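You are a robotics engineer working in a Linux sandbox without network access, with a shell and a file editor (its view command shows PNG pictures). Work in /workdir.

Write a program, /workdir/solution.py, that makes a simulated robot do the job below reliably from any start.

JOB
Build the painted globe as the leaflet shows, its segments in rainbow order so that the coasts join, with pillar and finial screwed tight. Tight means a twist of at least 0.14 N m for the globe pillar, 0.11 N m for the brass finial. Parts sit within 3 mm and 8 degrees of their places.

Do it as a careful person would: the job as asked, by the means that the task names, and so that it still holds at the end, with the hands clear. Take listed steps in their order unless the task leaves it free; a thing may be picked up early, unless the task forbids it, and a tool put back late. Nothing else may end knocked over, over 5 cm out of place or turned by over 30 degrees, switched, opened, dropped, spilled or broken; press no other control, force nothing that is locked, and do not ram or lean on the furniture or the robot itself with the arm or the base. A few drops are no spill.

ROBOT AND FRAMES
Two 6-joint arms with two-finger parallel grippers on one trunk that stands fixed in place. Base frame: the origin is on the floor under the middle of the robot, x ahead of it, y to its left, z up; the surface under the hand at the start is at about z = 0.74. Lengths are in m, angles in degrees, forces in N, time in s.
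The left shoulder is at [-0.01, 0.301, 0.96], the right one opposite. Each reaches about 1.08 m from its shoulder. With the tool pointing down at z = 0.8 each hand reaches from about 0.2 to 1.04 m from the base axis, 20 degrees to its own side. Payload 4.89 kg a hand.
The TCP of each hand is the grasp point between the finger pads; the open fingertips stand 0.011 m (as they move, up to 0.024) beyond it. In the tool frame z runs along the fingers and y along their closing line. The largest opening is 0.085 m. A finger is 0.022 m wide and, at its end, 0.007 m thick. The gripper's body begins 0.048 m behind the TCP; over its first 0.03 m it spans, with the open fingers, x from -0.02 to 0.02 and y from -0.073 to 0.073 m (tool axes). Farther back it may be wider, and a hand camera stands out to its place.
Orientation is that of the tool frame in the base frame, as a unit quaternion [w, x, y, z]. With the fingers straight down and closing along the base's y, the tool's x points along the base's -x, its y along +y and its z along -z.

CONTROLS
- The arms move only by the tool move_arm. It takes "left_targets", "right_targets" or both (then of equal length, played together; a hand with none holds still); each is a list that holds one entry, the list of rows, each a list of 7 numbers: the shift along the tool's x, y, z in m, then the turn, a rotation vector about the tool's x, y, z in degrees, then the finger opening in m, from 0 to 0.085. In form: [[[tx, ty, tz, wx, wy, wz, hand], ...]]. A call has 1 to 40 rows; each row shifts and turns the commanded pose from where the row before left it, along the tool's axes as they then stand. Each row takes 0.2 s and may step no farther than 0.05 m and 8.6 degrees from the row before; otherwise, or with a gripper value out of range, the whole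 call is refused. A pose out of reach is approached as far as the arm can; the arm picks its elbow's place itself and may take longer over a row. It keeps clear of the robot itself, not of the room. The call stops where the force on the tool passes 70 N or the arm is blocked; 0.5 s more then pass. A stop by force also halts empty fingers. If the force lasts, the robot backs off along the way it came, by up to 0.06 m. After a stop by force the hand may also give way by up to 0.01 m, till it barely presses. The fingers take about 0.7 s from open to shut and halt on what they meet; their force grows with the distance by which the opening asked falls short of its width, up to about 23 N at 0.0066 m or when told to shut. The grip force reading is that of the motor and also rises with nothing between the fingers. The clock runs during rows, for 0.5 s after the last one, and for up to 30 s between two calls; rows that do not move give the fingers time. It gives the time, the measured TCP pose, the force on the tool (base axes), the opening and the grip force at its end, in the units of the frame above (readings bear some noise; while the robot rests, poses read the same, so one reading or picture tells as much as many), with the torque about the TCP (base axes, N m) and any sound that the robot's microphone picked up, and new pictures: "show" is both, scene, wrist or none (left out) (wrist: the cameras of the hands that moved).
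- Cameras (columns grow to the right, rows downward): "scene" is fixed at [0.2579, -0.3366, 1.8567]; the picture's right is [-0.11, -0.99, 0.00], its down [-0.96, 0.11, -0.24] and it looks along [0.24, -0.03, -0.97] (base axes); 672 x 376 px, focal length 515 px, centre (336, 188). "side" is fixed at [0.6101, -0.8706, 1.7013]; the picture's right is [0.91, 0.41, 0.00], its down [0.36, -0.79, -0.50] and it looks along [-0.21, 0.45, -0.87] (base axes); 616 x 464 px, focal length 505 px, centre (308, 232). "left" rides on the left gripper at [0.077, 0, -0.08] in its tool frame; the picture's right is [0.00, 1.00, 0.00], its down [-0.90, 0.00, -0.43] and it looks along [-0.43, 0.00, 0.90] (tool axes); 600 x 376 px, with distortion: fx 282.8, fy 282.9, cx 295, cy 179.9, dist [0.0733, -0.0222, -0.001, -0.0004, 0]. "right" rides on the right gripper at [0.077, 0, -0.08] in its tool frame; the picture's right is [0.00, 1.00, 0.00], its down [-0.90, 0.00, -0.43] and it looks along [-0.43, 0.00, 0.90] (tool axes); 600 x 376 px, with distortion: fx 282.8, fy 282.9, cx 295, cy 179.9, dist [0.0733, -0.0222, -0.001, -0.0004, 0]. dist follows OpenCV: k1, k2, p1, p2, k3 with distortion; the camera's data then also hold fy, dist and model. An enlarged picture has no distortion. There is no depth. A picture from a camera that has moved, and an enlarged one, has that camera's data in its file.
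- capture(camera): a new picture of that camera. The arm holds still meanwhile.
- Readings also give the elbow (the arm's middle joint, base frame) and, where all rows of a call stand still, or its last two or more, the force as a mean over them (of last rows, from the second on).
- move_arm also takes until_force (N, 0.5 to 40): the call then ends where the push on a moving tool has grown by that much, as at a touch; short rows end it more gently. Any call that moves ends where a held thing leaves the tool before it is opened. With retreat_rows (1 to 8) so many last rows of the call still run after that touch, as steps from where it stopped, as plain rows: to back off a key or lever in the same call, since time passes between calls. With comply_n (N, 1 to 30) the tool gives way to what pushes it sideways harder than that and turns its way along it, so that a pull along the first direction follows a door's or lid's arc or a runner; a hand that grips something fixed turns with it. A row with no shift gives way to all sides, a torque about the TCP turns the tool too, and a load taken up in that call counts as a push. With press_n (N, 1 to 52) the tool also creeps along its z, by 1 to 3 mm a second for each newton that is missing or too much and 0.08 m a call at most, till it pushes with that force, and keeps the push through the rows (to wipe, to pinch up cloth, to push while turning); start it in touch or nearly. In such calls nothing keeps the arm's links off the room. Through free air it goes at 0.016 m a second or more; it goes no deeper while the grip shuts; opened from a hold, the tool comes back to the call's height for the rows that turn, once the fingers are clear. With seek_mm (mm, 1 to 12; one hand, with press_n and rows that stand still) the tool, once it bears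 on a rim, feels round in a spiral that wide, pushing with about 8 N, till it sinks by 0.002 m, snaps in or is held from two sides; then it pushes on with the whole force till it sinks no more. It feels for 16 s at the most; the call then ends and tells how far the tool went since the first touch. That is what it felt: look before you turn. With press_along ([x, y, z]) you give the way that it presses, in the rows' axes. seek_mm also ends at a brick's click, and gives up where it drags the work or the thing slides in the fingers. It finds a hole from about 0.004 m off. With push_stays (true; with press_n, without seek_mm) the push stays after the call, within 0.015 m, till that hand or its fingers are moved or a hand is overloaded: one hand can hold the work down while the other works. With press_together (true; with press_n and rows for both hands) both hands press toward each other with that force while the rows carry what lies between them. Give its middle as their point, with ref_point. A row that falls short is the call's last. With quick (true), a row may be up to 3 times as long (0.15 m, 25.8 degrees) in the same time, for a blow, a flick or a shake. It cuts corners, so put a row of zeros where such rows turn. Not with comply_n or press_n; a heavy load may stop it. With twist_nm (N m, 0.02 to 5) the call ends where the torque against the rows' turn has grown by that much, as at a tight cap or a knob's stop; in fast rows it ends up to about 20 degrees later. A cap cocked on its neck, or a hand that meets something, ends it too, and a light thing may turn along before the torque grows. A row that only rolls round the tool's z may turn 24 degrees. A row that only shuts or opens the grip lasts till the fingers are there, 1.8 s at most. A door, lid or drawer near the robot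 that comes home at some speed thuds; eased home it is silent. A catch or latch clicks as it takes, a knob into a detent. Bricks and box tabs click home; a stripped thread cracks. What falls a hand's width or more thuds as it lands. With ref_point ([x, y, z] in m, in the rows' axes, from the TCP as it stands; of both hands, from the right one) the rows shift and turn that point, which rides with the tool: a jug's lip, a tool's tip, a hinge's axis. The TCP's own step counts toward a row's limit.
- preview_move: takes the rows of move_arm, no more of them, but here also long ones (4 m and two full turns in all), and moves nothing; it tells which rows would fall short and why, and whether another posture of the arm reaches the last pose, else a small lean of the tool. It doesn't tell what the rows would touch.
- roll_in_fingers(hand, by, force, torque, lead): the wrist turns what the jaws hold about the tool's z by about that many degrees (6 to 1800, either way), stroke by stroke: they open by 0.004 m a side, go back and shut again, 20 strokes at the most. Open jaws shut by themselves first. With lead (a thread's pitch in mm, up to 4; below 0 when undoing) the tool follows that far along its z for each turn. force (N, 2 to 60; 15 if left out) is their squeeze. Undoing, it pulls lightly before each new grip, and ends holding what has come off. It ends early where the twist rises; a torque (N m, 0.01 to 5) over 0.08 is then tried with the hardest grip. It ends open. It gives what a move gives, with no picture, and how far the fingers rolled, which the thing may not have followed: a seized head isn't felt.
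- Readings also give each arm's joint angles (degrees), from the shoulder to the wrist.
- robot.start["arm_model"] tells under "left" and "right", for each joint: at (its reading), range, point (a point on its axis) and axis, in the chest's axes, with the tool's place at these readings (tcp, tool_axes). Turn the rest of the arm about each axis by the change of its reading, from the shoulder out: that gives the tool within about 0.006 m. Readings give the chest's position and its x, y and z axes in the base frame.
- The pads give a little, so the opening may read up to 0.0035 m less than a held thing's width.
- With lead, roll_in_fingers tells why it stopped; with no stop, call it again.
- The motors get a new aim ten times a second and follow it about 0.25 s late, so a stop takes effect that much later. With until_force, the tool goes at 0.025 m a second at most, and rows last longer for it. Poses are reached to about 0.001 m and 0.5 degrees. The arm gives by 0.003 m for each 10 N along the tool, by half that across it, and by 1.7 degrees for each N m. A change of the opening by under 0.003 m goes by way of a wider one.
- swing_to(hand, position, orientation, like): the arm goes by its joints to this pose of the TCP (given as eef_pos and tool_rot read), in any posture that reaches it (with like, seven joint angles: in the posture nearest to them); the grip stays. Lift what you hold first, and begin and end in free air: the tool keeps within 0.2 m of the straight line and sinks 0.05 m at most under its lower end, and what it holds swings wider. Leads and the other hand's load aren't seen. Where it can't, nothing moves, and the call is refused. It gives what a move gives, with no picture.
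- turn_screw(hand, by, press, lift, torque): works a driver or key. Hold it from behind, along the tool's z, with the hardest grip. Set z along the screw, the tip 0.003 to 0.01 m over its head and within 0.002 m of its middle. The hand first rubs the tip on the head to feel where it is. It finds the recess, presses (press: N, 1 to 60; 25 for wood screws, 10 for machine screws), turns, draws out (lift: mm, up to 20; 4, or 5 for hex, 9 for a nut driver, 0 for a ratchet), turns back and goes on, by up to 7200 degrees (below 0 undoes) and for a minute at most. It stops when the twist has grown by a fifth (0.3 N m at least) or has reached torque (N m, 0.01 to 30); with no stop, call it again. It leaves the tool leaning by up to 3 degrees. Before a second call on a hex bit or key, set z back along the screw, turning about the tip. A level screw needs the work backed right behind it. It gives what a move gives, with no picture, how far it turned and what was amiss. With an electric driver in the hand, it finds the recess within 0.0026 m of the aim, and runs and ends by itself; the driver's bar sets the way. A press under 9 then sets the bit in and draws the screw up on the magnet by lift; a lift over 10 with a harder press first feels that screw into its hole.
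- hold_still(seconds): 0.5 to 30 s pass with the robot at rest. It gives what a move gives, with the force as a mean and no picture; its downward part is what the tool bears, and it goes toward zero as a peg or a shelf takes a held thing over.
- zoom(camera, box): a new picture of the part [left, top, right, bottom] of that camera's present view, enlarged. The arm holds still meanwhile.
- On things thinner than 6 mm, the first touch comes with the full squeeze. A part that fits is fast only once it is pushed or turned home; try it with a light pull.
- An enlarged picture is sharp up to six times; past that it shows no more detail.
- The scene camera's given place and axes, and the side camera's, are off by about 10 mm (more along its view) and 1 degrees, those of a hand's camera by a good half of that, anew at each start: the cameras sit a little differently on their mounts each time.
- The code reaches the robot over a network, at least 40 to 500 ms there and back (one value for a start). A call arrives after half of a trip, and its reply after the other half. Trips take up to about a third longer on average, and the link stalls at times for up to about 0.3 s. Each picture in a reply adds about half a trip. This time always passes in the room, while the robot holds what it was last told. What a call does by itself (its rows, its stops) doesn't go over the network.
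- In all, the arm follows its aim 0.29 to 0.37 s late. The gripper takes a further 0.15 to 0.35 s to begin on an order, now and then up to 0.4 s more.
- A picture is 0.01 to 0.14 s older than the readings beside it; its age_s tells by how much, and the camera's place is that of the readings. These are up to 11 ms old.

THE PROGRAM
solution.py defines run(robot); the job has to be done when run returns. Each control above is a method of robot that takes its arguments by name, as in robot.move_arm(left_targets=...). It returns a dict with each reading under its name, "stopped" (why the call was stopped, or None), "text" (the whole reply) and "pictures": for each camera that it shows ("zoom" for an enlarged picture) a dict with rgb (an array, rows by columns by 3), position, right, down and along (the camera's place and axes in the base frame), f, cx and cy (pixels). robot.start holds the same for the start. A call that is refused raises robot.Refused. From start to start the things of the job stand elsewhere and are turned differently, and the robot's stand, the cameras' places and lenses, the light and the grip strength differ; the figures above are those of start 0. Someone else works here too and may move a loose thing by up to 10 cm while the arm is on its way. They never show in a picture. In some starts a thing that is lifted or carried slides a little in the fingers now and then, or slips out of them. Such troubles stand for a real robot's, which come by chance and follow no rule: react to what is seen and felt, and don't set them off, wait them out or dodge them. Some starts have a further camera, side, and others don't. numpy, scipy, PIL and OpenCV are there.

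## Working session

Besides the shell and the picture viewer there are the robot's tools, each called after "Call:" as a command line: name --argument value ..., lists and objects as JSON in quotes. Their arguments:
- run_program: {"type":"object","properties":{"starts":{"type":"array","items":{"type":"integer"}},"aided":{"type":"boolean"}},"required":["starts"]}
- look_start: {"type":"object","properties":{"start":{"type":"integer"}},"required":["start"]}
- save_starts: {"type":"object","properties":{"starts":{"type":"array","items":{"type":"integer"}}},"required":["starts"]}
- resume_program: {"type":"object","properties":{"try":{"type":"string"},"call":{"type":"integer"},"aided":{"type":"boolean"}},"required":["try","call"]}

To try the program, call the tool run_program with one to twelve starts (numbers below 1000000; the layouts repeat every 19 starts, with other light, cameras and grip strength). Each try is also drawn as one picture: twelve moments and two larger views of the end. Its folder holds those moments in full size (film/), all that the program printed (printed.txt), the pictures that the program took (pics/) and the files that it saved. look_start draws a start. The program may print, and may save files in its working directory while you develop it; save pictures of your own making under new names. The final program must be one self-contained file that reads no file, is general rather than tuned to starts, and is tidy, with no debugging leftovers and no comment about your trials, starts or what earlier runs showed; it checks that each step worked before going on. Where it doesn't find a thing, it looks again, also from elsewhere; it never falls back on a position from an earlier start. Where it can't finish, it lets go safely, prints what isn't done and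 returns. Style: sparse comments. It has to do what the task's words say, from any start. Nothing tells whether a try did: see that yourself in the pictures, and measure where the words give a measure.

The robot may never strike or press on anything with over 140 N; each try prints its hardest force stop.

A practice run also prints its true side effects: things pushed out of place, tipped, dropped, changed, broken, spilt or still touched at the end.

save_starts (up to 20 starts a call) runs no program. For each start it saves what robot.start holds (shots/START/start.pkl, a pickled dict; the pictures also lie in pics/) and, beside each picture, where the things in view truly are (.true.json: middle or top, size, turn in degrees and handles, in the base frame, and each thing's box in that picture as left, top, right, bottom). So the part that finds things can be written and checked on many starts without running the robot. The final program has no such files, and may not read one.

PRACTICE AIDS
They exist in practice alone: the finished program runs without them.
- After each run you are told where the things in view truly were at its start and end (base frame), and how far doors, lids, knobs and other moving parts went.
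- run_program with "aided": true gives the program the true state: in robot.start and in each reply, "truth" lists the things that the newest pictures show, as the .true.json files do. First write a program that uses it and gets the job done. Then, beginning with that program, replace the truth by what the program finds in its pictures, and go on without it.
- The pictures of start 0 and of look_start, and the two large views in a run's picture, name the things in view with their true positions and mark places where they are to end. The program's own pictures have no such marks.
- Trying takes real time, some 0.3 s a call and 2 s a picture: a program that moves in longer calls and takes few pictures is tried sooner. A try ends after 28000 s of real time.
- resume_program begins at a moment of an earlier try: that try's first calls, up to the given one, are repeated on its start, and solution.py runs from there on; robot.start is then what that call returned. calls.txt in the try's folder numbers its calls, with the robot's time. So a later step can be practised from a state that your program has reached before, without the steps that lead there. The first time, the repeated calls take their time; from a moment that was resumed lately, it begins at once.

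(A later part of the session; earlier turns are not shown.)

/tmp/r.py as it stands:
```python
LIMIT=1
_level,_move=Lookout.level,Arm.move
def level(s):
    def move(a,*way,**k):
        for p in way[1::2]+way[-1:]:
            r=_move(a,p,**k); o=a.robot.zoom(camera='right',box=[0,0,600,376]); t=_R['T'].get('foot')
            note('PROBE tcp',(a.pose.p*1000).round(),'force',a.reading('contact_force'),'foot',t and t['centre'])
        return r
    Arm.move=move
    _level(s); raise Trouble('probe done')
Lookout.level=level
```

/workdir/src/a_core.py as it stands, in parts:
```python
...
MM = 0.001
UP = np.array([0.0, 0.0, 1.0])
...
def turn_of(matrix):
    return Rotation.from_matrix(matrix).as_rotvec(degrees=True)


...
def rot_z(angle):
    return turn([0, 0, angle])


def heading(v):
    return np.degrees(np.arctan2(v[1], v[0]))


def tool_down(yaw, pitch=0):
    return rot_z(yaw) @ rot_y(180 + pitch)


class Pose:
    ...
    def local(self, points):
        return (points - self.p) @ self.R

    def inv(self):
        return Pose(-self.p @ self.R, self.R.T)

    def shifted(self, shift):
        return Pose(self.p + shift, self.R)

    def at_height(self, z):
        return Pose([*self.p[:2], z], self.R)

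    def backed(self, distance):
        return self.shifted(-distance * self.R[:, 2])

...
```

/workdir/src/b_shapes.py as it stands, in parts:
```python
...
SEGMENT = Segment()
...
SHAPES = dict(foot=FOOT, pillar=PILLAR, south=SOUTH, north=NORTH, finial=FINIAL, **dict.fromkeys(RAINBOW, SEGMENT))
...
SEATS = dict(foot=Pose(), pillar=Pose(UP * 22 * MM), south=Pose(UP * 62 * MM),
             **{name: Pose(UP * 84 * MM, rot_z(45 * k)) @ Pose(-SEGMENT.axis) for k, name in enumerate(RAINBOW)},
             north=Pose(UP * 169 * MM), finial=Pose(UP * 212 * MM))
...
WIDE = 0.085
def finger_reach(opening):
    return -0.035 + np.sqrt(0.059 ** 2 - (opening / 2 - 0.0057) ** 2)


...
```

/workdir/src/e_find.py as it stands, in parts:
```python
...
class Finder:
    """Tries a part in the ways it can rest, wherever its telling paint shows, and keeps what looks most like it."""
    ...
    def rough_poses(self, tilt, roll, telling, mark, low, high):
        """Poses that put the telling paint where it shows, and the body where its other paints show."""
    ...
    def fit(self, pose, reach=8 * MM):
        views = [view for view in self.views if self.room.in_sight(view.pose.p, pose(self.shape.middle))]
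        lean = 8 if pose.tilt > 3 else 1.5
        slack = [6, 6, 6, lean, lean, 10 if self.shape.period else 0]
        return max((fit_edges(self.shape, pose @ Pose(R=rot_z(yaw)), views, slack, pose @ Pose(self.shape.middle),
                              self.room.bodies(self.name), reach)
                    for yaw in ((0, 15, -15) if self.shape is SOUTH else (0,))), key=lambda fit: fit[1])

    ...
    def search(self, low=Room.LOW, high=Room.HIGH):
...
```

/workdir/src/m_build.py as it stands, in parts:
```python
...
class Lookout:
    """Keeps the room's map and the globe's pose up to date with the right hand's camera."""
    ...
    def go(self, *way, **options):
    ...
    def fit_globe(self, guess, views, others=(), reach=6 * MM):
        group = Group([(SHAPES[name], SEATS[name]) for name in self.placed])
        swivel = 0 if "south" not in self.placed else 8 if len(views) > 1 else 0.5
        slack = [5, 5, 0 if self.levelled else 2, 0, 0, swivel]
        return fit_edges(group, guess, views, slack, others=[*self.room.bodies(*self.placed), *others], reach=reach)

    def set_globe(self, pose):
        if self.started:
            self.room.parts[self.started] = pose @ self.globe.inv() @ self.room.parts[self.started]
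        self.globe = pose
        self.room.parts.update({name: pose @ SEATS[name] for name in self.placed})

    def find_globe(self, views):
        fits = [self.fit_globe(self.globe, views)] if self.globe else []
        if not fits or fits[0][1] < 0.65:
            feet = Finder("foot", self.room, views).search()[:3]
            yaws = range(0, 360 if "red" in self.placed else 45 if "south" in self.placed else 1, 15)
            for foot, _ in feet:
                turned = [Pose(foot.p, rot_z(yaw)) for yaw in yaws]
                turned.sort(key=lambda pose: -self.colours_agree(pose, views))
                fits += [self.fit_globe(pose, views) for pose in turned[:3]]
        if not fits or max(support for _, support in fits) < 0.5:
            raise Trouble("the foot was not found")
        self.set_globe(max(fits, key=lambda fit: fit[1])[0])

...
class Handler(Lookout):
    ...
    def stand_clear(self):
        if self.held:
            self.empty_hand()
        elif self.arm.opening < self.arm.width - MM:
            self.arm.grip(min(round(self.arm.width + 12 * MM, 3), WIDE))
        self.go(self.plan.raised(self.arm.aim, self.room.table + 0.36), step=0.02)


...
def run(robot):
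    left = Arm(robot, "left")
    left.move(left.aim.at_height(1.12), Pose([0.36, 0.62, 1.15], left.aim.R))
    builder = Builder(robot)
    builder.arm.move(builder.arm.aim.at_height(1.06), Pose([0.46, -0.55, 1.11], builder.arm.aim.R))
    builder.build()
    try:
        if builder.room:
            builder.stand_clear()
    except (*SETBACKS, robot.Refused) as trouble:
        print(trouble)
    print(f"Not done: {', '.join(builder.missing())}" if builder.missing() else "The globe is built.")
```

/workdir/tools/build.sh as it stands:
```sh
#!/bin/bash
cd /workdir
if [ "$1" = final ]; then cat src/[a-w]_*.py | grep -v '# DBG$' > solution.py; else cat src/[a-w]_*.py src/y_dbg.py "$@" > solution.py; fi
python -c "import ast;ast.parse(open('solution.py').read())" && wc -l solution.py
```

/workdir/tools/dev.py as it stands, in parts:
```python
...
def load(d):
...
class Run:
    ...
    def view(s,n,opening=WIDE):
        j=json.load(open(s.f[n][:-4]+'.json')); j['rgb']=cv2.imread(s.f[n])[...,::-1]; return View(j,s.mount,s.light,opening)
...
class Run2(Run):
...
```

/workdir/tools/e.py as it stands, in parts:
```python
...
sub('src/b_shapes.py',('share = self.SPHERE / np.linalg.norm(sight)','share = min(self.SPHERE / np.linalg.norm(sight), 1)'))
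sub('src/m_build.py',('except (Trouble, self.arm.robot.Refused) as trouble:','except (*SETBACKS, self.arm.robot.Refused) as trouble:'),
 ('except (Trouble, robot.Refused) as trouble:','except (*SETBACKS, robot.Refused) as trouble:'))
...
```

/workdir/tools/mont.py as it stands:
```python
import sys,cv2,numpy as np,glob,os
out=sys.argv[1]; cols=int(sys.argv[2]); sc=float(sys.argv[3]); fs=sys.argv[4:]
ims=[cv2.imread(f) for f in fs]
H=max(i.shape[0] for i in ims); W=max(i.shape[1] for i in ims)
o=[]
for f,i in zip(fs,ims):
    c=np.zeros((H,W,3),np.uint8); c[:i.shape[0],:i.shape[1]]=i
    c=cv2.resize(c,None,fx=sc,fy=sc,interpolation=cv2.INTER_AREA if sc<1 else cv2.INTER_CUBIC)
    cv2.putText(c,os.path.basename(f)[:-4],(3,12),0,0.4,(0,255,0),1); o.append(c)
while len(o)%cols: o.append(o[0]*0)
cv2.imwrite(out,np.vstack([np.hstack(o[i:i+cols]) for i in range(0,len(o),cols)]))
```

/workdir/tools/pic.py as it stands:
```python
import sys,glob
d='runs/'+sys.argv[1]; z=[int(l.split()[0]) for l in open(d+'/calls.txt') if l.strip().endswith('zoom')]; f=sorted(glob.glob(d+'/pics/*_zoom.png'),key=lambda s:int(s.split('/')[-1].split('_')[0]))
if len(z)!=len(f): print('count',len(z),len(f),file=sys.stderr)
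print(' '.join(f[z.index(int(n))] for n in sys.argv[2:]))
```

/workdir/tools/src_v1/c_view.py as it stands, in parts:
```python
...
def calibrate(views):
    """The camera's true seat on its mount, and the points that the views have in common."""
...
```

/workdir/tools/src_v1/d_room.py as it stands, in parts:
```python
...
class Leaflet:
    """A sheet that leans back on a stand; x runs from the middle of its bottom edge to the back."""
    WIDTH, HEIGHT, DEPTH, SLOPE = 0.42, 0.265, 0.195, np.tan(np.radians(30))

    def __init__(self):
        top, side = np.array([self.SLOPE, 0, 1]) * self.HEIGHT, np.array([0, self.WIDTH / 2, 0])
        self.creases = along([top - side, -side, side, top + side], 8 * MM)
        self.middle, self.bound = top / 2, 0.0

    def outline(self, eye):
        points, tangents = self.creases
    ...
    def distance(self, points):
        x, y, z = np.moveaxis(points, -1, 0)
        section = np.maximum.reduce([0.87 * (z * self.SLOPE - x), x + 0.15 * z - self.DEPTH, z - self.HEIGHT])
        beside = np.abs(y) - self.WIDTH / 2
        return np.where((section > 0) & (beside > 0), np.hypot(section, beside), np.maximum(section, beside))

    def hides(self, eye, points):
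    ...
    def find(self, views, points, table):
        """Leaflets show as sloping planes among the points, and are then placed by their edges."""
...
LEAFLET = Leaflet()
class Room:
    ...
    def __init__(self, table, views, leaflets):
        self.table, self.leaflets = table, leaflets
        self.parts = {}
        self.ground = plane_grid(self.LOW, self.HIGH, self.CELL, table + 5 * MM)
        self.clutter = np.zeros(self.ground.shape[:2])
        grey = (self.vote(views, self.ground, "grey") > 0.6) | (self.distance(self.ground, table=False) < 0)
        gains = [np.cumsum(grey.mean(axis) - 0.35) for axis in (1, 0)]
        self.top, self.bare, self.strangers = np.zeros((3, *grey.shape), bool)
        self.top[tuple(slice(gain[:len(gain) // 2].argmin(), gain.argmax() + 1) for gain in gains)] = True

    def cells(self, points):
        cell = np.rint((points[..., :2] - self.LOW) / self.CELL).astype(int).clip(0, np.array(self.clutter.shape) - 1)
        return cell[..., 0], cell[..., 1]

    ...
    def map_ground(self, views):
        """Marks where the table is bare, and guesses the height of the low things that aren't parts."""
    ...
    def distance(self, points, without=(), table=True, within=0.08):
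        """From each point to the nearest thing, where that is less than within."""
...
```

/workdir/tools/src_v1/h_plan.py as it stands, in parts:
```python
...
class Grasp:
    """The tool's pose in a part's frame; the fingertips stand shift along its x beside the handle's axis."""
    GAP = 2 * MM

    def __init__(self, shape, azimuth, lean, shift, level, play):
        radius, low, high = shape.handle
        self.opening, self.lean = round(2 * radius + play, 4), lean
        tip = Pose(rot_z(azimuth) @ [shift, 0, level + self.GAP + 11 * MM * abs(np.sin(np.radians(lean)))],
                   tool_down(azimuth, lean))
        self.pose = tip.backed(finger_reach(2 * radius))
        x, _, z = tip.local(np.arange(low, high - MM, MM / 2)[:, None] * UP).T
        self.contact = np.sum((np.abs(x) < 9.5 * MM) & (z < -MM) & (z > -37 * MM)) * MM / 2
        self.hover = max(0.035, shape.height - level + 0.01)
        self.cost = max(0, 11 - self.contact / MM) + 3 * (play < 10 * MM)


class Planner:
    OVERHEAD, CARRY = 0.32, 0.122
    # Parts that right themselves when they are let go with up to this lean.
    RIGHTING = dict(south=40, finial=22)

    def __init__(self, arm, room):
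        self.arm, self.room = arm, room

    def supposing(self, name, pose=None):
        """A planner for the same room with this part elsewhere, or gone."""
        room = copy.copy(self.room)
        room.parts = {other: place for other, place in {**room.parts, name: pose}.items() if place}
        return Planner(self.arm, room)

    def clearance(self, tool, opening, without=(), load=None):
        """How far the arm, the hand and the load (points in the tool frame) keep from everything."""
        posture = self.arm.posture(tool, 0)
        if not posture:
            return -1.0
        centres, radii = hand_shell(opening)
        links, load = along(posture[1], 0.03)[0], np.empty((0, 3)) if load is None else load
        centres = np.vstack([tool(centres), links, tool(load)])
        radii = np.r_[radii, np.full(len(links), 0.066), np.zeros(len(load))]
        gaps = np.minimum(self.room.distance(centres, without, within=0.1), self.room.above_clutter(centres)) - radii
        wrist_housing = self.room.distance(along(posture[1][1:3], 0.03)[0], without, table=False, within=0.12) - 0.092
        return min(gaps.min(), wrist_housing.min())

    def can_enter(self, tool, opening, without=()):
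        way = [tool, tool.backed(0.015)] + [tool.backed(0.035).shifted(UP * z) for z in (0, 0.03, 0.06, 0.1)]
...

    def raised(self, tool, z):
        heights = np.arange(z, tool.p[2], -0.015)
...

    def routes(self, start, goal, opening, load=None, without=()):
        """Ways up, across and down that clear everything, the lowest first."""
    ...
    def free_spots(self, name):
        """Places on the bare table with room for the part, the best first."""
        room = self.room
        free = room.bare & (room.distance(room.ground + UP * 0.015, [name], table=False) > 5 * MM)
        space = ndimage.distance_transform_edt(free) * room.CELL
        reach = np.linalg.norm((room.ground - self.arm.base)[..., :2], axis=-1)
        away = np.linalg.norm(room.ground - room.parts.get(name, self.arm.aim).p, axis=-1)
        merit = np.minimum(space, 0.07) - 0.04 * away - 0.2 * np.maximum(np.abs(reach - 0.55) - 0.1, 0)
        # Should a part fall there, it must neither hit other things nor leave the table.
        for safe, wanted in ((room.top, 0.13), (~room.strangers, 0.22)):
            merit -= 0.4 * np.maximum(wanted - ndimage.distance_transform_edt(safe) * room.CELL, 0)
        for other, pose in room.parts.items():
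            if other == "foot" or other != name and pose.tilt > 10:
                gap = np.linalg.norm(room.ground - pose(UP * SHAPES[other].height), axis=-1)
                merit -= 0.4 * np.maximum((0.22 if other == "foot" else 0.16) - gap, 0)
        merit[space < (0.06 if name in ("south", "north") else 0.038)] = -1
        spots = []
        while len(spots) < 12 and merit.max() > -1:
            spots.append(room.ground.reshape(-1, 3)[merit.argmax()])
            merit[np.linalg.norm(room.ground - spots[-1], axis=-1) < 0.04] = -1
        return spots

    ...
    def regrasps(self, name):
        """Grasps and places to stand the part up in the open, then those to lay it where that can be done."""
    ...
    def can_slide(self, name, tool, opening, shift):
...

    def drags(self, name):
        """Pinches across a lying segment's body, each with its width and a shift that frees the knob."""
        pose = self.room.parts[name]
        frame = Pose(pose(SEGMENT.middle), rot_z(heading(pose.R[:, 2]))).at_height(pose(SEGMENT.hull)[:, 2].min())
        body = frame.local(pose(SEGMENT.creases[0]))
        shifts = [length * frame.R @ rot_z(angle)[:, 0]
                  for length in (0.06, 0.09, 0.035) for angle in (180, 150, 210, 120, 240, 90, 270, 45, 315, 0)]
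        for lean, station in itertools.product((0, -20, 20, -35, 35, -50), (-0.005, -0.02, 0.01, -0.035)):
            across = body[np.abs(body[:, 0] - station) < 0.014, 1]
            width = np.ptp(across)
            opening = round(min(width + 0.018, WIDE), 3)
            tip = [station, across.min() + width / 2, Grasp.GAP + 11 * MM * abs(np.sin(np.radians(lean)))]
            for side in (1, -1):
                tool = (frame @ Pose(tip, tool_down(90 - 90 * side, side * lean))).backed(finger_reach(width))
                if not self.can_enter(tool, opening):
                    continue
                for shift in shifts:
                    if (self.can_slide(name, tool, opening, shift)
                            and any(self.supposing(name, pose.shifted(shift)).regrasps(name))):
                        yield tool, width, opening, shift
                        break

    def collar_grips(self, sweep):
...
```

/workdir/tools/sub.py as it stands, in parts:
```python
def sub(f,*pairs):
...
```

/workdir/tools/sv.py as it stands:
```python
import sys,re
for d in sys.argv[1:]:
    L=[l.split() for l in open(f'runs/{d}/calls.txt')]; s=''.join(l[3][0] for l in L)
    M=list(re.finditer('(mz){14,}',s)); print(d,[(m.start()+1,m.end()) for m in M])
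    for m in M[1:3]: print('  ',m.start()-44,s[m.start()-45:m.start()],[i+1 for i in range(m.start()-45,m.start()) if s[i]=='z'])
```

```bash
cd /workdir && cp -r src tools/src_v3 && cat tools/sub.py && grep -l "Planner" tools/*.py && head -30 tools/t26.py
```

```text
def sub(f,*pairs):
    s=open(f).read()
    for a,b in pairs:
        assert a in s,a
        s=s.replace(a,b)
    open(f,'w').write(s)
def between(f,a,b,new):
    s=open(f).read(); i=s.index(a); j=s.index(b,i); open(f,'w').write(s[:i]+new+s[j:])
tools/t13.py
tools/t15.py
tools/t8.py
exec(open('/workdir/tools/dev.py').read())
r=Run2('027_start100')
room=Room(.74,[r.view(m) for m in r.z[2:20]],[])
V=[r.view(m) for m in (411,414,417)]; v=V[0]; d=v.pose.R@np.r_[(np.array([300,188])-v.centre)/v.f,1]; c=v.pose.p+d*(.76-v.pose.p[2])/d[2]
p,q=Finder('teal',room,V).search(c-.08,c+.08)[0]; print(p.p,p.tilt,q)
h=r.view(422,.03); ih=(h.tool.backed(-.035)).inv()@p; print(ih.p*1000,ih.R)
view=r.view(429,.011); shape=SEGMENT; pads=view.tool @ Pose(UP * 0.017); slack = [2.5, 0.4, 5, 0.7, 4, 4]; out=[]
pads=view.tool @ Pose(UP * 0.017, rot_y(heading(-ih.R[::-2, 2]))); print(pads.R[:,2],(view.tool@ih).R[:,2])
for drop,swing in ((0, 0), (4, 0), (0, 8), (0, -8), (8, 0), (2, 18), (2, -18), (16, 0)):
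    guess = pads @ Pose(UP * drop * MM, rot_y(swing)) @ pads.inv() @ view.tool @ ih
    fit = fit_edges(shape, guess, [view], slack, pads); d=(view.tool@ih).inv()@fit[0]; out.append((*fit,drop,swing,turn_of(d.R).round(),(view.tool.inv()@fit[0])(UP*.09)*1000))
for o in out: print(o[1:])
cv2.imwrite('o.png',np.hstack([draw(view,[(shape,view.tool@ih)],1.3),draw(view,[(shape,best_first(out)[0][0])],1.3)]))
```

```bash
cd /workdir && export OMP_NUM_THREADS=1 OPENBLAS_NUM_THREADS=1 && python - <<'E'
exec(open('tools/sub.py').read())
sub('src/d_room.py',
("""    WIDTH, HEIGHT, DEPTH, SLOPE = 0.42, 0.265, 0.195, np.tan(np.radians(30))""",
 """    WIDTH, RIBS, HEIGHT, DEPTH, SLOPE = 0.42, 0.26, 0.265, 0.195, np.tan(np.radians(30))"""),
("""        x, y, z = np.moveaxis(points, -1, 0)
        section = np.maximum.reduce([0.87 * (z * self.SLOPE - x), x + 0.15 * z - self.DEPTH, z - self.HEIGHT])
        beside = np.abs(y) - self.WIDTH / 2
        return np.where((section > 0) & (beside > 0), np.hypot(section, beside), np.maximum(section, beside))
""",
'''        """The stand counts as solid between its ribs; beyond them, there are just the sheet and a thin base."""
        x, y, z = np.moveaxis(points, -1, 0)
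        front = 0.87 * (z * self.SLOPE - x)
        solid = np.maximum.reduce([front, x + 0.15 * z - self.DEPTH, z - self.HEIGHT])
        hollow = np.maximum(solid, np.minimum(-front - 8 * MM, z + 3 * MM))
        section, beside = np.array([solid, hollow]), np.array([np.abs(y) - self.RIBS / 2, np.abs(y) - self.WIDTH / 2])
        return np.where((section > 0) & (beside > 0), np.hypot(section, beside), np.maximum(section, beside)).min(axis=0)
'''),
("(self.distance(self.ground, table=False) < 0)","(self.distance(self.ground, table=False) < 5 * MM)"))
sub('src/h_plan.py',
("""        free = room.bare & (room.distance(room.ground + UP * 0.015, [name], table=False) > 5 * MM)
""","""        gaps = room.distance(np.array([room.ground, room.ground + UP * 0.015]), [name], table=False)
        free = room.bare & (gaps.min(axis=0) > 5 * MM)
"""),
("""    RIGHTING = dict(south=40, finial=22)
""","""    RIGHTING = dict(south=40, finial=22)
    # Where the left hand waits, and where its upper arm then is.
    LEFT_HAND, LEFT_ARM = (0.36, 0.62, 1.15), np.linspace((0.19, 0.33, 0.96), (0.11, 0.2, 1.36), 10)
"""),
("""        return min(gaps.min(), wrist_housing.min())
""","""        thick = radii > 0.01
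        left_arm = np.linalg.norm(centres[thick] - self.LEFT_ARM[:, None], axis=2) - radii[thick] - 0.095
        return min(gaps.min(), wrist_housing.min(), left_arm.min())
"""))
sub('src/m_build.py',
("Pose([0.36, 0.62, 1.15], left.aim.R)","Pose(Planner.LEFT_HAND, left.aim.R)"),
("""        self.go(self.plan.raised(self.arm.aim, self.room.table + 0.36), step=0.02)
""","""        low, high = (self.plan.raised(self.arm.aim, self.room.table + z) for z in (0.18, 0.36))
        ways = [[high]] + [[low, high.shifted([aside / 3, -aside, 0])] for aside in (0.06, 0.12)]
        self.go(*next(filter(self.arm.can_follow, ways), [high]), step=0.02)
"""))
E
cat >> tools/dev.py <<'E'
class FakeArm(Arm):
    def __init__(s,aim=None):
        s.base=np.array([.06,-.42,.96]); s.aim=aim or Pose([.5,-.2,1.08],tool_down(0)); s.opening=WIDE
    roll=0.0
def room_of(r,lo,hi,placed,globe,verbose=True):
    V=[r.view(n) for n in r.z if lo<=n<=hi]
    room=Room(.74,V,LEAFLET.find(V,calibrate(V)[1],.74)); room.parts={n:globe@SEATS[n] for n in list(SEATS)[:placed]}
    for n in Lookout.LOOSE:
        if n not in room.parts:
            f=Finder(n,room,V).search()
            if verbose: print(n,[(p(SHAPES[n].middle).round(3).tolist(),round(p.tilt),round(float(q),2)) for p,q in f[:2]])
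            if f and f[0][1]>.3: room.parts[n]=f[0][0]
    room.map_ground(V); return room,V
E
python tools/sv.py 033_start124 033_start114; cat > /tmp/a.py <<'E'
exec(open('tools/dev.py').read())
r=Run2('033_start131')
room,V=room_of(r,546,581,9,Pose([.493,-.403,.74],rot_z(-139)))
C=[r.view(n) for n in (584,587,590)]
m=np.array([.825,-.185,.76])
f=Finder('purple',room,C).search(m-.08,m+.08); print([(p(SEGMENT.middle).round(3).tolist(),round(p.tilt),round(float(q),2)) for p,q in f[:4]])
room.parts['purple']=f[0][0]; room.map_ground(V)
P=Planner(FakeArm(),room)
t=time.time(); print([(g.lean,g.contact,pl.p) for g,pl in itertools.islice(P.regrasps('purple'),3)],time.time()-t)
t=time.time(); print([(180-a.tilt,b,c,d) for a,b,c,d in itertools.islice(P.drags('purple'),3)],time.time()-t)
i,j=room.cells(m); print((room.clutter[i-12:i+12,j-12:j+12]*1000).astype(int))
E
python /tmp/a.py
```

```text
033_start124 [(5, 40), (63, 98)]
   18 zmzmzmzmzmzmzmzmzmzmzmzpmzpmzpmzpmzpmzpmzpmmm [18, 20, 22, 24, 26, 28, 30, 32, 34, 36, 38, 40, 43, 46, 49, 52, 55, 58]
033_start114 [(5, 40), (702, 737)]
   657 mmmmmzzmmmmmmzzmmmmmmmzzmmmmmmzzmmmmmmpmmmmmm [662, 663, 670, 671, 679, 680, 687, 688]
north [([0.406, -0.53, 0.761], 0, 0.91)]
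purple [([0.825, -0.184, 0.77], 89, 0.32), ([0.853, -0.208, 0.777], 110, 0.1)]
pink [([0.424, -0.66, 0.798], 0, 0.79), ([0.469, -0.633, 0.769], 83, 0.36)]
finial [([0.532, -0.253, 0.754], 1, 0.62), ([0.529, -0.257, 0.746], 123, 0.49)]
[([0.825, -0.185, 0.769], 90, 0.66), ([0.825, -0.185, 0.769], 90, 0.66)]
[] 1.332446575164795
[] 0.0764777660369873
[[0 0 0 0 0 0 0 0 0 0 0 0 0 0 0 0 0 0 0 0 0 0 0 0]
 [0 0 0 0 0 0 0 0 0 0 0 0 0 0 0 0 0 0 0 0 0 0 0 0]
 [0 0 0 0 0 0 0 0 0 0 0 0 0 0 0 0 0 0 0 0 0 0 0 0]
 [0 0 0 0 0 0 0 0 0 0 0 0 0 0 0 0 0 0 0 0 0 0 0 0]
 [0 0 0 0 0 0 0 0 0 0 0 0 0 0 0 0 0 0 0 0 0 0 0 0]
 [0 0 0 0 0 0 0 0 0 0 0 0 0 0 0 0 0 0 0 0 0 0 0 0]
 [0 0 0 0 0 0 0 0 0 0 0 0 0 0 0 0 0 0 0 0 0 0 0 0]
 [0 0 0 0 0 0 0 0 0 0 0 0 0 0 0 0 0 0 0 0 0 0 0 0]
 [0 0 0 0 0 0 0 0 0 0 0 0 0 0 0 0 0 0 0 0 0 0 0 0]
 [0 0 0 0 0 0 0 0 0 0 0 0 0 0 0 0 0 0 0 0 0 0 0 0]
 [0 0 0 0 0 0 0 0 0 0 0 0 0 0 0 0 0 0 0 0 0 0 0 0]
 [0 0 0 0 0 0 0 0 0 0 0 0 0 0 0 0 0 0 0 0 0 0 0 0]
 [0 0 0 0 0 0 0 0 0 0 0 0 0 0 0 0 0 0 0 0 0 0 0 0]
 [0 0 0 0 0 0 0 0 0 0 0 0 0 0 0 0 0 0 0 0 0 0 0 0]
 [0 0 0 0 0 0 0 0 0 0 0 0 0 0 0 0 0 0 0 0 0 0 0 0]
 [0 0 0 0 0 0 0 0 0 0 0 0 0 0 0 0 0 0 0 0 0 0 0 0]
 [0 0 0 0 0 0 0 0 0 0 0 0 0 0 0 0 0 0 0 0 0 0 0 0]
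 [0 0 0 0 0 0 0 0 0 0 0 0 0 0 0 0 0 0 0 0 0 0 0 0]
 [0 0 0 0 0 0 0 0 0 0 0 0 0 0 0 0 0 0 0 0 0 0 0 0]
 [0 0 0 0 0 0 0 0 0 0 0 0 0 0 0 0 0 0 0 0 0 0 0 0]
 [0 0 0 0 0 0 0 0 0 0 0 0 0 0 0 0 0 0 0 0 0 0 0 0]
 [0 0 0 0 0 0 0 0 0 0 0 0 0 0 0 0 0 0 0 0 0 0 0 0]
 [0 0 0 0 0 0 0 0 0 0 0 0 0 0 0 0 0 0 0 0 0 0 0 0]
 [0 0 0 0 0 0 0 0 0 0 0 0 0 0 0 0 0 0 0 0 0 0 0 0]]
```

```bash
cd /workdir && export OMP_NUM_THREADS=1 OPENBLAS_NUM_THREADS=1 && cat >> tools/dev.py <<'E'
def save_room(room,f):
    d=dict(room.__dict__); d['parts']={k:(p.p,p.R) for k,p in room.parts.items()}; d['leaflets']=[(p.p,p.R) for p in room.leaflets]; pickle.dump(d,open(f,'wb'))
def load_room(f):
    d=pickle.load(open(f,'rb')); room=Room.__new__(Room); room.__dict__.update(d); room.parts={k:Pose(*p) for k,p in d['parts'].items()}; room.leaflets=[Pose(*p) for p in d['leaflets']]; return room
E
sed -i 's/^P=Planner.*/save_room(room,"v\/room131.pkl"); sys.exit()/' /tmp/a.py; python /tmp/a.py >/dev/null; cat > /tmp/b.py <<'E'
exec(open('tools/dev.py').read())
room=load_room('v/room131.pkl'); P=Planner(FakeArm(),room); name='purple'
pose = room.parts[name]
frame = Pose(pose(SEGMENT.middle), rot_z(heading(pose.R[:, 2]))).at_height(pose(SEGMENT.hull)[:, 2].min()); print(frame.p*1000,frame.yaw)
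body = frame.local(pose(SEGMENT.creases[0]))
for lean, station in itertools.product((0, -20, -35, -50), (-0.005, -0.02, -0.035)):
    across = body[np.abs(body[:, 0] - station) < 0.014, 1]
    width = np.ptp(across)
    opening = round(min(width + 0.018, WIDE), 3)
    tip = [station, across.min() + width / 2, Grasp.GAP + 11 * MM * abs(np.sin(np.radians(lean)))]
    for side in (1, -1):
        tool = (frame @ Pose(tip, tool_down(90 - 90 * side, side * lean))).backed(finger_reach(width))
        way = [tool, tool.backed(0.015)] + [tool.backed(0.035).shifted(UP * z) for z in (0, 0.03, 0.06, 0.1)]
        print(lean,station,side,opening,[round(P.clearance(t,opening)*1000) for t in way])
E
python /tmp/b.py
```

```text
[ 824.96 -184.78  738.93] -60.28210870952815
0 -0.005 1 0.071 [-49, -43, -36, -36, -36, -36]
0 -0.005 -1 0.071 [-49, -43, -36, -36, -36, -36]
0 -0.02 1 0.071 [-35, -30, -23, -23, -23, -26]
0 -0.02 -1 0.071 [-35, -30, -23, -23, -23, -22]
0 -0.035 1 0.069 [-20, -16, -10, -10, -18, -24]
0 -0.035 -1 0.069 [-20, -16, -10, -10, -13, -21]
-20 -0.005 1 0.071 [-6, -2, -2, -8, -6, -3]
-20 -0.005 -1 0.071 [-6, -2, -2, -12, -27, -27]
-20 -0.02 1 0.071 [-2, 1, -3, 4, 6, 10]
-20 -0.02 -1 0.071 [-2, 7, -2, -16, -28, -24]
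-20 -0.035 1 0.069 [-8, -11, -10, 2, 16, 22]
-20 -0.035 -1 0.069 [3, 5, -2, -12, -17, -13]
-35 -0.005 1 0.071 [-6, -5, -15, -10, 1, 7]
-35 -0.005 -1 0.071 [-6, 3, 3, -2, -3, 2]
-35 -0.02 1 0.071 [-9, -18, -26, -14, 0, 18]
-35 -0.02 -1 0.071 [-4, 4, 4, 10, 11, 16]
-35 -0.035 1 0.069 [-24, -31, -27, -11, 5, 16]
-35 -0.035 -1 0.069 [-3, -3, -3, 6, 16, 16]
-50 -0.005 1 0.071 [-15, -16, -27, -28, -19, 0]
-50 -0.005 -1 0.071 [-15, -16, -16, -5, 6, 14]
-50 -0.02 1 0.071 [-21, -22, -40, -32, -17, 4]
-50 -0.02 -1 0.071 [-21, -21, -21, -9, 1, 10]
-50 -0.035 1 0.069 [-26, -33, -42, -26, -10, -4]
-50 -0.035 -1 0.069 [-26, -25, -25, -14, -1, -4]
```

```bash
cd /workdir && export OMP_NUM_THREADS=1 OPENBLAS_NUM_THREADS=1 && python - <<'E'
exec(open('tools/sub.py').read())
sub('src/h_plan.py',
("""        for lean, station in itertools.product((0, -20, 20, -35, 35, -50), (-0.005, -0.02, 0.01, -0.035)):
            across = body[np.abs(body[:, 0] - station) < 0.014, 1]
            width = np.ptp(across)
            opening = round(min(width + 0.018, WIDE), 3)
            tip = [station, across.min() + width / 2, Grasp.GAP + 11 * MM * abs(np.sin(np.radians(lean)))]
""","""        leans, stations = (0, -20, 20, -28, -35, 35, -50), (-0.005, -0.02, 0.01, -0.035)
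        for lift, lean, station in itertools.product((0, 5 * MM), leans, stations):
            across = body[np.abs(body[:, 0] - station) < 0.014, 1]
            width = np.ptp(across) - lift
            opening = round(min(width + 0.018, WIDE), 3)
            tip = [station, (across.min() + across.max()) / 2, lift + Grasp.tip_height(lean)]
"""),
("""        tip = Pose(rot_z(azimuth) @ [shift, 0, level + self.GAP + 11 * MM * abs(np.sin(np.radians(lean)))],
                   tool_down(azimuth, lean))
""","""        tip = Pose(rot_z(azimuth) @ [shift, 0, level + self.tip_height(lean)], tool_down(azimuth, lean))
"""),
('''handle's axis."""
    GAP = 2 * MM
''','''handle's axis."""
'''),
("""3 * (play < 10 * MM)

""","""3 * (play < 10 * MM)

    @staticmethod
    def tip_height(lean):
        return (2 + 11 * abs(np.sin(np.radians(lean)))) * MM

"""))
E
grep -n "GAP" src/[a-w]_*.py | grep -v "self.GAP" ; cat > /tmp/b.py <<'E'
exec(open('tools/dev.py').read())
room=load_room('v/room131.pkl'); P=Planner(FakeArm(),room); name='purple'
t=time.time(); D=list(itertools.islice(P.drags('purple'),5)); print([(180-a.tilt,b,c,d) for a,b,c,d in D],time.time()-t)
for a,b,c,d in D: print(bool(next(P.routes(P.arm.aim,a.backed(.06),c),None)), P.clearance(a.backed(.06),c))
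r=Run2('033_start124')
room,V=room_of(r,63,98,1,Pose([.498,-.253,.74],rot_z(-135)),False)
room.parts.update({n:room.parts['foot']@SEATS[n] for n in list(SEATS)[:8]}); save_room(room,'v/room124.pkl')
P=Planner(FakeArm(),room); print(room.parts['blue'](SEGMENT.middle))
t=time.time(); print([(g.lean,g.contact,pl.p,pl.tilt) for g,pl in itertools.islice(P.regrasps('blue'),5)],time.time()-t)
tool=Pose([0.3243, 0.2126, 0.8289],Rotation.from_quat([0.698, -0.682, 0.205,0.075]).as_matrix())
print([round(P.clearance(tool.shifted(UP*z),.025)*1000) for z in np.arange(0,.3,.03)])
E
python /tmp/b.py
```

```text
src/b_shapes.py:118:    SPHERE, EQUATOR, TOP, INNER, KNOB_OUT, GAP = np.array([69.35, 45.1, 85, 9.1, 29.2, 0.13]) * MM
[] 4.55076003074646
[0.34 0.14 0.77]
[(-70, np.float64(0.0095), array([ 0.42, -0.09,  0.74]), np.float64(8.537736462515939e-07)), (-70, np.float64(0.0095), array([ 0.41, -0.08,  0.74]), np.float64(0.0)), (-70, np.float64(0.0095), array([ 0.46, -0.09,  0.74]), np.float64(8.537736462515939e-07)), (-70, np.float64(0.0095), array([ 0.42, -0.08,  0.74]), np.float64(8.537736462515939e-07)), (70, np.float64(0.0095), array([ 0.43, -0.08,  0.74]), np.float64(0.0))] 0.550830602645874
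[-66, -66, -63, -61, -58, -55, -51, -47, -40, -36]
```

```bash
cd /workdir && export OMP_NUM_THREADS=1 OPENBLAS_NUM_THREADS=1 && cat > /tmp/b.py <<'E'
exec(open('tools/dev.py').read())
room=load_room('v/room131.pkl'); P=Planner(FakeArm(),room); name='purple'
pose = room.parts[name]
frame = Pose(pose(SEGMENT.middle), rot_z(heading(pose.R[:, 2]))).at_height(pose(SEGMENT.hull)[:, 2].min()); print(frame.p*1000,frame.yaw)
body = frame.local(pose(SEGMENT.creases[0]))
lift=.005
for lean, station in itertools.product((-20, -28, -35), (-0.005, -0.02, -0.035)):
    across = body[np.abs(body[:, 0] - station) < 0.014, 1]
    width = np.ptp(across)-lift
    opening = round(min(width + 0.018, WIDE), 3)
    tip = [station, (across.min() + across.max()) / 2, lift + Grasp.tip_height(lean)]
    for side in (1, -1):
        tool = (frame @ Pose(tip, tool_down(90 - 90 * side, side * lean))).backed(finger_reach(width))
        way = [tool, tool.backed(0.015)] + [tool.backed(0.035).shifted(UP * z) for z in (0, 0.03, 0.06, 0.1)]
        print(lean,station,side,opening,[round(P.clearance(t,opening)*1000) for t in way], P.can_enter(tool,opening))
        if P.can_enter(tool,opening):
            for length in (0.06, 0.09, 0.035,.13):
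                print('   ',length,[(angle,any(P.supposing(name, pose.shifted(s)).regrasps(name))) for angle in (180, 150, 210, 120, 240, 90, 270, 45, 315, 0) for s in [length * frame.R @ rot_z(angle)[:, 0]] if P.can_slide(name,tool,opening,s)])
room=load_room('v/room124.pkl');P=Planner(FakeArm(),room)
for g,pl in itertools.islice(P.regrasps('blue'),1):
    t=room.parts['blue']@g.pose; print(t.p,t.R[:,2],room.parts['blue'].R[:,2],[round(P.clearance(t.backed(.035).shifted(UP*z),.025)*1000) for z in np.arange(0,.3,.03)])
E
python /tmp/b.py
```

```text
[ 824.96 -184.78  738.93] -60.28210870952815
-20 -0.005 1 0.066 [-3, -3, -1, -7, -6, -2] False
-20 -0.005 -1 0.066 [-3, -3, -1, -15, -30, -21] False
-20 -0.02 1 0.066 [1, 1, -1, 5, 7, 11] False
-20 -0.02 -1 0.066 [1, 6, -5, -19, -29, -19] False
-20 -0.035 1 0.064 [-8, -11, -8, 5, 19, 23] False
-20 -0.035 -1 0.064 [6, 3, -4, -13, -16, -10] False
-28 -0.005 1 0.066 [-2, 2, -5, 2, 3, 4] False
-28 -0.005 -1 0.066 [-2, 2, -7, -17, -21, -11] False
-28 -0.02 1 0.066 [-5, -11, -14, -3, 10, 15] False
-28 -0.02 -1 0.066 [2, 1, -2, -8, -8, -1] False
-28 -0.035 1 0.064 [-18, -22, -18, -3, 13, 27] False
-28 -0.035 -1 0.064 [5, 6, 8, 5, 6, 12] True
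    0.06 []
    0.09 []
    0.035 [(210, False)]
    0.13 []
-35 -0.005 1 0.066 [-3, -5, -15, -9, 3, 8] False
-35 -0.005 -1 0.066 [-3, 2, 2, -2, -2, 4] False
-35 -0.02 1 0.066 [-10, -18, -25, -12, 3, 18] False
-35 -0.02 -1 0.066 [1, 6, 6, 11, 11, 18] True
    0.06 []
    0.09 []
    0.035 [(210, False)]
    0.13 []
-35 -0.035 1 0.064 [-24, -31, -24, -8, 8, 16] False
-35 -0.035 -1 0.064 [-1, -1, -1, 8, 18, 16] False
[0.34 0.2  0.8 ] [-0.15 -0.24 -0.96] [-0.08  0.99  0.12] [13, 28, 28, 28, 28, 28, 28, 28, 28, 28]
```

```bash
cd /workdir && export OMP_NUM_THREADS=1 OPENBLAS_NUM_THREADS=1 && python - <<'E'
exec(open('tools/sub.py').read())
sub('src/h_plan.py',
('''    def drags(self, name):
        """Pinches across a lying segment's body, each with its width and a shift that frees the knob."""
''','''    def slides(self, name):
        """Pinches across a lying segment's body, each with its width, its opening and a shift that it can make."""
'''),
("""                if not self.can_enter(tool, opening):
                    continue
                for shift in shifts:
                    if (self.can_slide(name, tool, opening, shift)
                            and any(self.supposing(name, pose.shifted(shift)).regrasps(name))):
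                        yield tool, width, opening, shift
                        break
""",'''                for shift in shifts if self.can_enter(tool, opening) else ():
                    if self.can_slide(name, tool, opening, shift):
                        yield tool, width, opening, shift

    def drags(self, name, further=2):
        """Slides that free the knob at once, then those that do so with one or two more."""
        slides, afterwards = [], {}
        for slide in self.slides(name):
            shift = tuple(slide[-1])
            if shift not in afterwards:
                plan = self.supposing(name, self.room.parts[name].shifted(shift))
                afterwards[shift] = plan, any(plan.regrasps(name))
                slides.append(slide)
            if afterwards[shift][1]:
                yield slide
        for more, slide in itertools.product(range(further), slides[:6]):
            if any(afterwards[tuple(slide[-1])][0].drags(name, more)):
                yield slide
'''))
E
cat > /tmp/b.py <<'E'
exec(open('tools/dev.py').read())
room=load_room('v/room131.pkl'); P=Planner(FakeArm(),room); name='purple'
for k in range(3):
    t=time.time(); D=list(itertools.islice(P.drags('purple'),1)); print([(180-a.tilt,b,c,d*1000) for a,b,c,d in D],time.time()-t)
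    for a,b,c,d in D: print(bool(next(P.routes(P.arm.aim,a.backed(.06),c),None)), P.clearance(a.backed(.06),c))
    P=P.supposing(name,P.room.parts[name].shifted(d))
    if any(P.regrasps(name)): print('free'); break
E
python /tmp/b.py
```

```text
[(np.float64(27.99999999999997), np.float64(0.05115103047594326), np.float64(0.069), array([-30.22,  17.65,   0.  ]))] 5.745403528213501
True 0.00814488539170689
[(np.float64(20.00000000000003), np.float64(0.052587338971348714), np.float64(0.071), array([-77.72,  45.38,   0.  ]))] 3.5161538124084473
True 0.014504097942174998
free
```

```bash
cd /workdir && awk '$1>=590 && $1<=760 {printf "%s:%s ", $1, substr($NF,1,2)}' runs/033_start114/calls.txt; cat runs/033_start114/printed.txt
```

```text
590:mo 591:zo 592:pr 593:mo 594:zo 595:pr 596:mo 597:zo 598:pr 599:mo 600:zo 601:pr 602:mo 603:zo 604:pr 605:mo 606:zo 607:pr 608:mo 609:zo 610:mo 611:mo 612:mo 613:pr 614:mo 615:mo 616:zo 617:zo 618:mo 619:mo 620:mo 621:mo 622:mo 623:mo 624:zo 625:zo 626:mo 627:mo 628:mo 629:mo 630:mo 631:mo 632:mo 633:mo 634:mo 635:mo 636:mo 637:mo 638:zo 639:zo 640:mo 641:mo 642:mo 643:mo 644:mo 645:mo 646:mo 647:mo 648:mo 649:mo 650:mo 651:zo 652:zo 653:mo 654:mo 655:mo 656:mo 657:mo 658:mo 659:mo 660:mo 661:mo 662:zo 663:zo 664:mo 665:mo 666:mo 667:mo 668:mo 669:mo 670:zo 671:zo 672:mo 673:mo 674:mo 675:mo 676:mo 677:mo 678:mo 679:zo 680:zo 681:mo 682:mo 683:mo 684:mo 685:mo 686:mo 687:zo 688:zo 689:mo 690:mo 691:mo 692:mo 693:mo 694:mo 695:pr 696:mo 697:mo 698:mo 699:mo 700:mo 701:mo 702:mo 703:zo 704:mo 705:zo 706:mo 707:zo 708:mo 709:zo 710:mo 711:zo 712:mo 713:zo 714:mo 715:zo 716:mo 717:zo 718:mo 719:zo 720:mo 721:zo 722:mo 723:zo 724:mo 725:zo 726:mo 727:zo 728:mo 729:zo 730:mo 731:zo 732:mo 733:zo 734:mo 735:zo 736:mo 737:zo 738:pr 739:mo 740:zo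 741:pr 742:mo 743:zo 744:pr 745:mo 746:zo 747:pr 748:mo 749:zo 750:pr 751:pr 752:pr 753:pr 754:pr 755:pr 756:pr 757:pr 758:pr 759:pr 760:pr The pillar holds a twist of 0.24 N m.
Looking again: blue does not go into its place
The finial holds a twist of 0.15 N m.
The globe is built.
```

```bash
cd /workdir && python tools/mont.py o.png 4 0.7 $(python tools/pic.py 033_start114 594 609 616 617 624 625 638 639 670 671 687 688) && awk '$1>=750 && $1<=900 {printf "%s", substr($NF,1,1)}' runs/033_start114/calls.txt
```

```text
pppppppppppppmzpmzpmzpmzpmzpmzpmzpmzpmzmmmpmmzzmmmmmmmmmmmzzmmmmmmmmmmmzzmmmmmmmzzmmmmmmmmmmmmzzmmmmmmmmmmmzzmmmmmmmmmmpmzpmzpmzpmzpmzpmzpmzmmmpmmmzzmm
```

View /workdir/o.png

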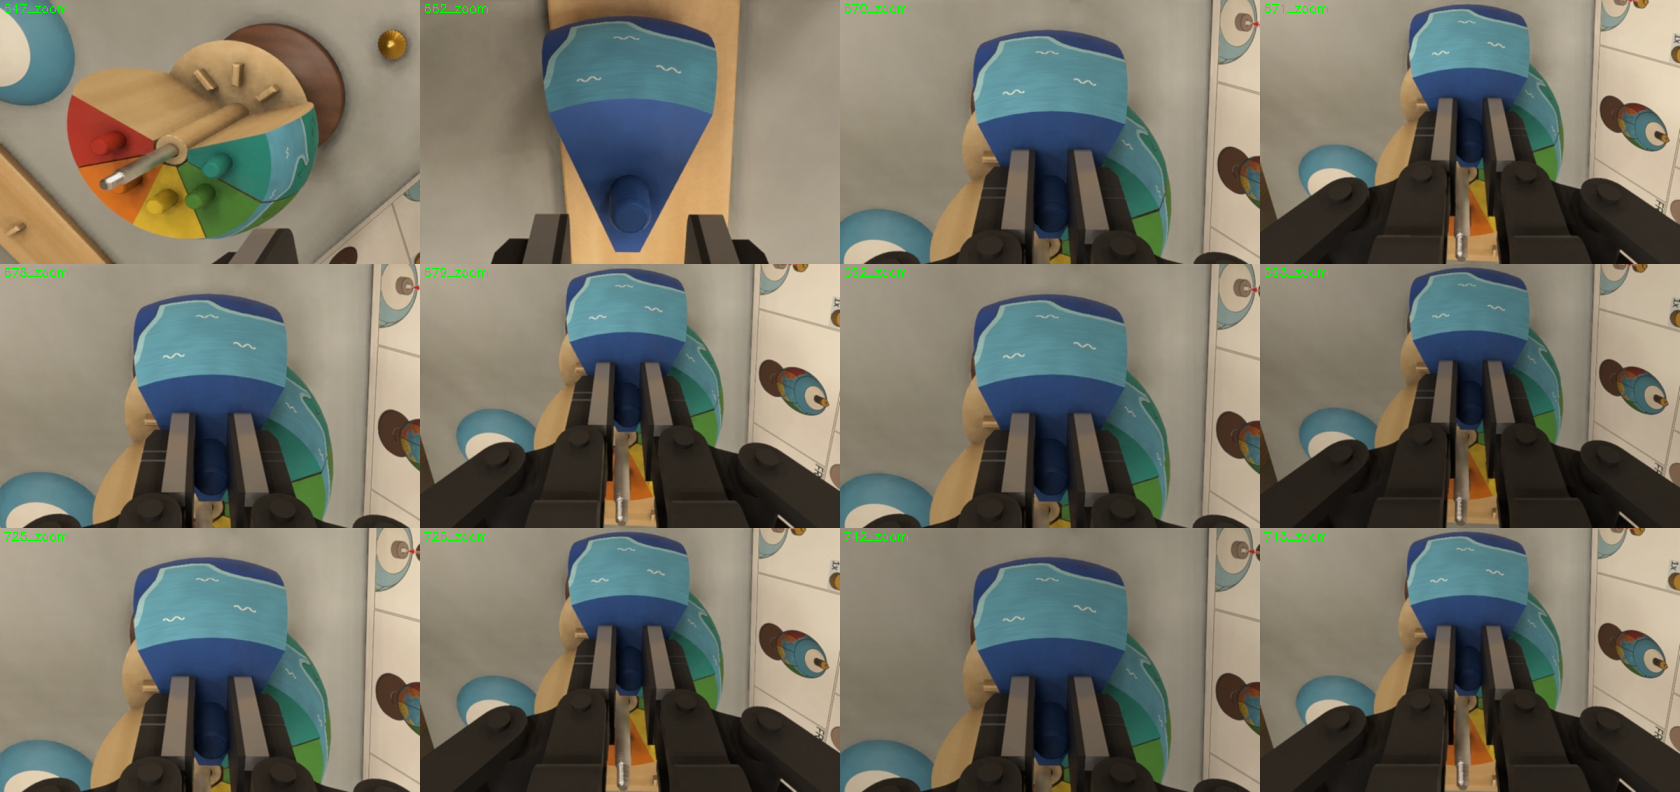

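```bash
cd /workdir && export OMP_NUM_THREADS=1 OPENBLAS_NUM_THREADS=1 && ls runs/033_start114 && cat > /tmp/a.py <<'E'
exec(open('tools/dev.py').read())
r=Run2('033_start114')
V=[r.view(n) for n in r.z if 702<=n<=737]
room=Room(.74,V,LEAFLET.find(V,calibrate(V)[1],.74))
b=Lookout.__new__(Lookout); b.room=room; b.globe=None; b.placed=list(SEATS)[:8]; b.levelled=False; b.started=None
b.find_globe(V); print(b.globe.p*1000,b.globe.yaw,[(l.p*1000,l.yaw) for l in room.leaflets])
C=[r.view(n) for n in (591,594,597)]
g,s=b.fit_globe(b.globe,C); print(g.p*1000,g.yaw,s); b.set_globe(g)
for n in b.placed[2:]:
    p,s=Finder(n,room,C).fit(room.parts[n],.004); o=room.parts[n].inv()@p; print(n,o.p*1000,turn_of(o.R),s)
E
python /tmp/a.py
```

```text
calls.txt
film
film.png
pics
printed.txt
solution.pyTraceback (most recent call last):
  File "/tmp/a.py", line 6, in <module>
    b.find_globe(V); print(b.globe.p*1000,b.globe.yaw,[(l.p*1000,l.yaw) for l in room.leaflets])
    ~~~~~~~~~~~~^^^
  File "/workdir/src/m_build.py", line 155, in find_globe
    raise Trouble("the foot was not found")
Trouble: the foot was not found
```

```bash
cd /workdir && export OMP_NUM_THREADS=1 OPENBLAS_NUM_THREADS=1 && cat > /tmp/a.py <<'E'
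exec(open('tools/dev.py').read())
r=Run2('033_start114')
V=[r.view(n) for n in r.z if 5<=n<=40]
room=Room(.74,V,LEAFLET.find(V,calibrate(V)[1],.74))
print([(p.p*1000,s) for p,s in Finder('foot',room,V).search()])
V=[r.view(n) for n in r.z if 702<=n<=737]
room=Room(.74,V,LEAFLET.find(V,calibrate(V)[1],.74)); print([(l.p*1000,l.yaw) for l in room.leaflets])
F=Finder('foot',room,V)
print([(p.p*1000,s) for p,s in F.rough_poses(*F.rests[0],Room.LOW,Room.HIGH)])
print([(p.p*1000,s) for p,s in F.search()])
E
python /tmp/a.py
```

```text
[(array([ 542.24, -270.4 ,  739.57]), np.float64(0.8818669885720996))]
[(array([ 715.58, -323.62,  739.08]), np.float64(11.572479117418036)), (array([692.18, 280.26, 738.91]), np.float64(-0.10160267823845492))]
[(array([295., 205., 740.]), np.float64(0.4059509533992863)), (array([430., 235., 740.]), np.float64(0.39941843392448717)), (array([475., 255., 740.]), np.float64(0.36873084052845334)), (array([505., 270., 740.]), np.float64(0.36585724111055035))]
[(array([255.29, 206.67, 755.44]), np.float64(0.1709380856609604)), (array([430.86, 228.79, 745.35]), np.float64(0.09232421596606609)), (array([486.2 , 259.08, 748.37]), np.float64(0.06656183075515566)), (array([478.73, 257.53, 727.77]), np.float64(0.05681918310206291))]
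```

```bash
cd /workdir && export OMP_NUM_THREADS=1 OPENBLAS_NUM_THREADS=1 && python - <<'E'
exec(open('tools/sub.py').read())
sub('src/m_build.py',
("""            feet = Finder("foot", self.room, views).search()[:3]
            yaws = range(0, 360 if "red" in self.placed else 45 if "south" in self.placed else 1, 15)
            for foot, _ in feet:
                turned = [Pose(foot.p, rot_z(yaw)) for yaw in yaws]
""","""            feet = [pose @ SEATS[name].inv() for name in sorted({"foot", *self.placed[-2:]})
                    for pose, _ in Finder(name, self.room, views, SEATS[name].p[2]).search()[:2]]
            yaws = range(0, 360 if "red" in self.placed else 45 if "south" in self.placed else 1, 15)
            for foot in feet:
                turned = [Pose(foot.p, rot_z(yaw)).at_height(self.room.table) for yaw in yaws]
"""))
E
python tools/sv.py 033_start127 033_start128 033_start130 033_start126 | grep -v zmz; cat > /tmp/a.py <<'E'
exec(open('tools/dev.py').read())
run,lo,hi,n=sys.argv[1],*map(int,sys.argv[2:])
r=Run2(run)
V=[r.view(n) for n in r.z if lo<=n<=hi]
room=Room(.74,V,LEAFLET.find(V,calibrate(V)[1],.74))
b=Lookout.__new__(Lookout); b.room=room; b.globe=None; b.placed=list(SEATS)[:n]; b.levelled=False; b.started=None
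t=time.time();b.find_globe(V); print(run,b.globe.p*1000,b.globe.yaw,b.fit_globe(b.globe,V)[1],time.time()-t)
E
python /tmp/a.py 033_start114 702 737 8 & python /tmp/a.py 033_start131 546 581 9 &  python /tmp/a.py 033_start131 5 40 1; wait
```

```text
033_start127 [(5, 40), (583, 618)]
   538 zpmzmmmpmpmzzmmmmmmmmmpmzpmzpmzpmzpmzpmzpmmzm [538, 541, 549, 550, 562, 565, 568, 571, 574, 577, 581]
033_start128 [(5, 40), (145, 180)]
   100 mmmmmzmmmmmzmmmmhmzmmmpmzpmzpmzpmzpmzpmzppmzm [105, 111, 118, 124, 127, 130, 133, 136, 139, 143]
033_start130 [(5, 40), (279, 314)]
   234 zpmzmmmpmmzzmmmmmmmmmmpmzpmzpmzpmzpmzpmzpmmzm [234, 237, 244, 245, 258, 261, 264, 267, 270, 273, 277]
033_start126 [(5, 40), (271, 306)]
   226 pmmzzmmmmmmmmmmmmpmzpmzpmzpmzpmzpmzpmzmmmpmhm [229, 230, 245, 248, 251, 254, 257, 260, 263]
033_start131 [ 497.38 -399.19  740.57] 0.0 0.9703466239230615 1.4447364807128906
033_start131 [ 493.9  -402.37  739.85] -138.90209909577754 0.9130459284305438 41.3221275806427
033_start114 [ 557.25 -256.82  739.21] -133.50016237860305 0.8651765971433694 45.701292514801025
```

```bash
cd /workdir && echo "_resume(8,0.557,-0.257,-133.5,9)" > /tmp/r.py && bash tools/build.sh /tmp/r.py && tail -45 runs/033_start124/calls.txt | awk '{printf "%s:%s ", $1, substr($NF,1,2)}'
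```

```text
1917 solution.py
525:zo 526:pr 527:mo 528:zo 529:pr 530:mo 531:zo 532:pr 533:mo 534:zo 535:pr 536:mo 537:zo 538:pr 539:pr 540:pr 541:pr 542:pr 543:pr 544:pr 545:pr 546:pr 547:pr 548:mo 549:mo 550:zo 551:mo 552:ho 553:mo 554:mo 555:ho 556:mo 557:ho 558:mo 559:ho 560:mo 561:ho 562:mo 563:ho 564:mo 565:ho 566:mo 567:ho 568:mo 569:ho 
```

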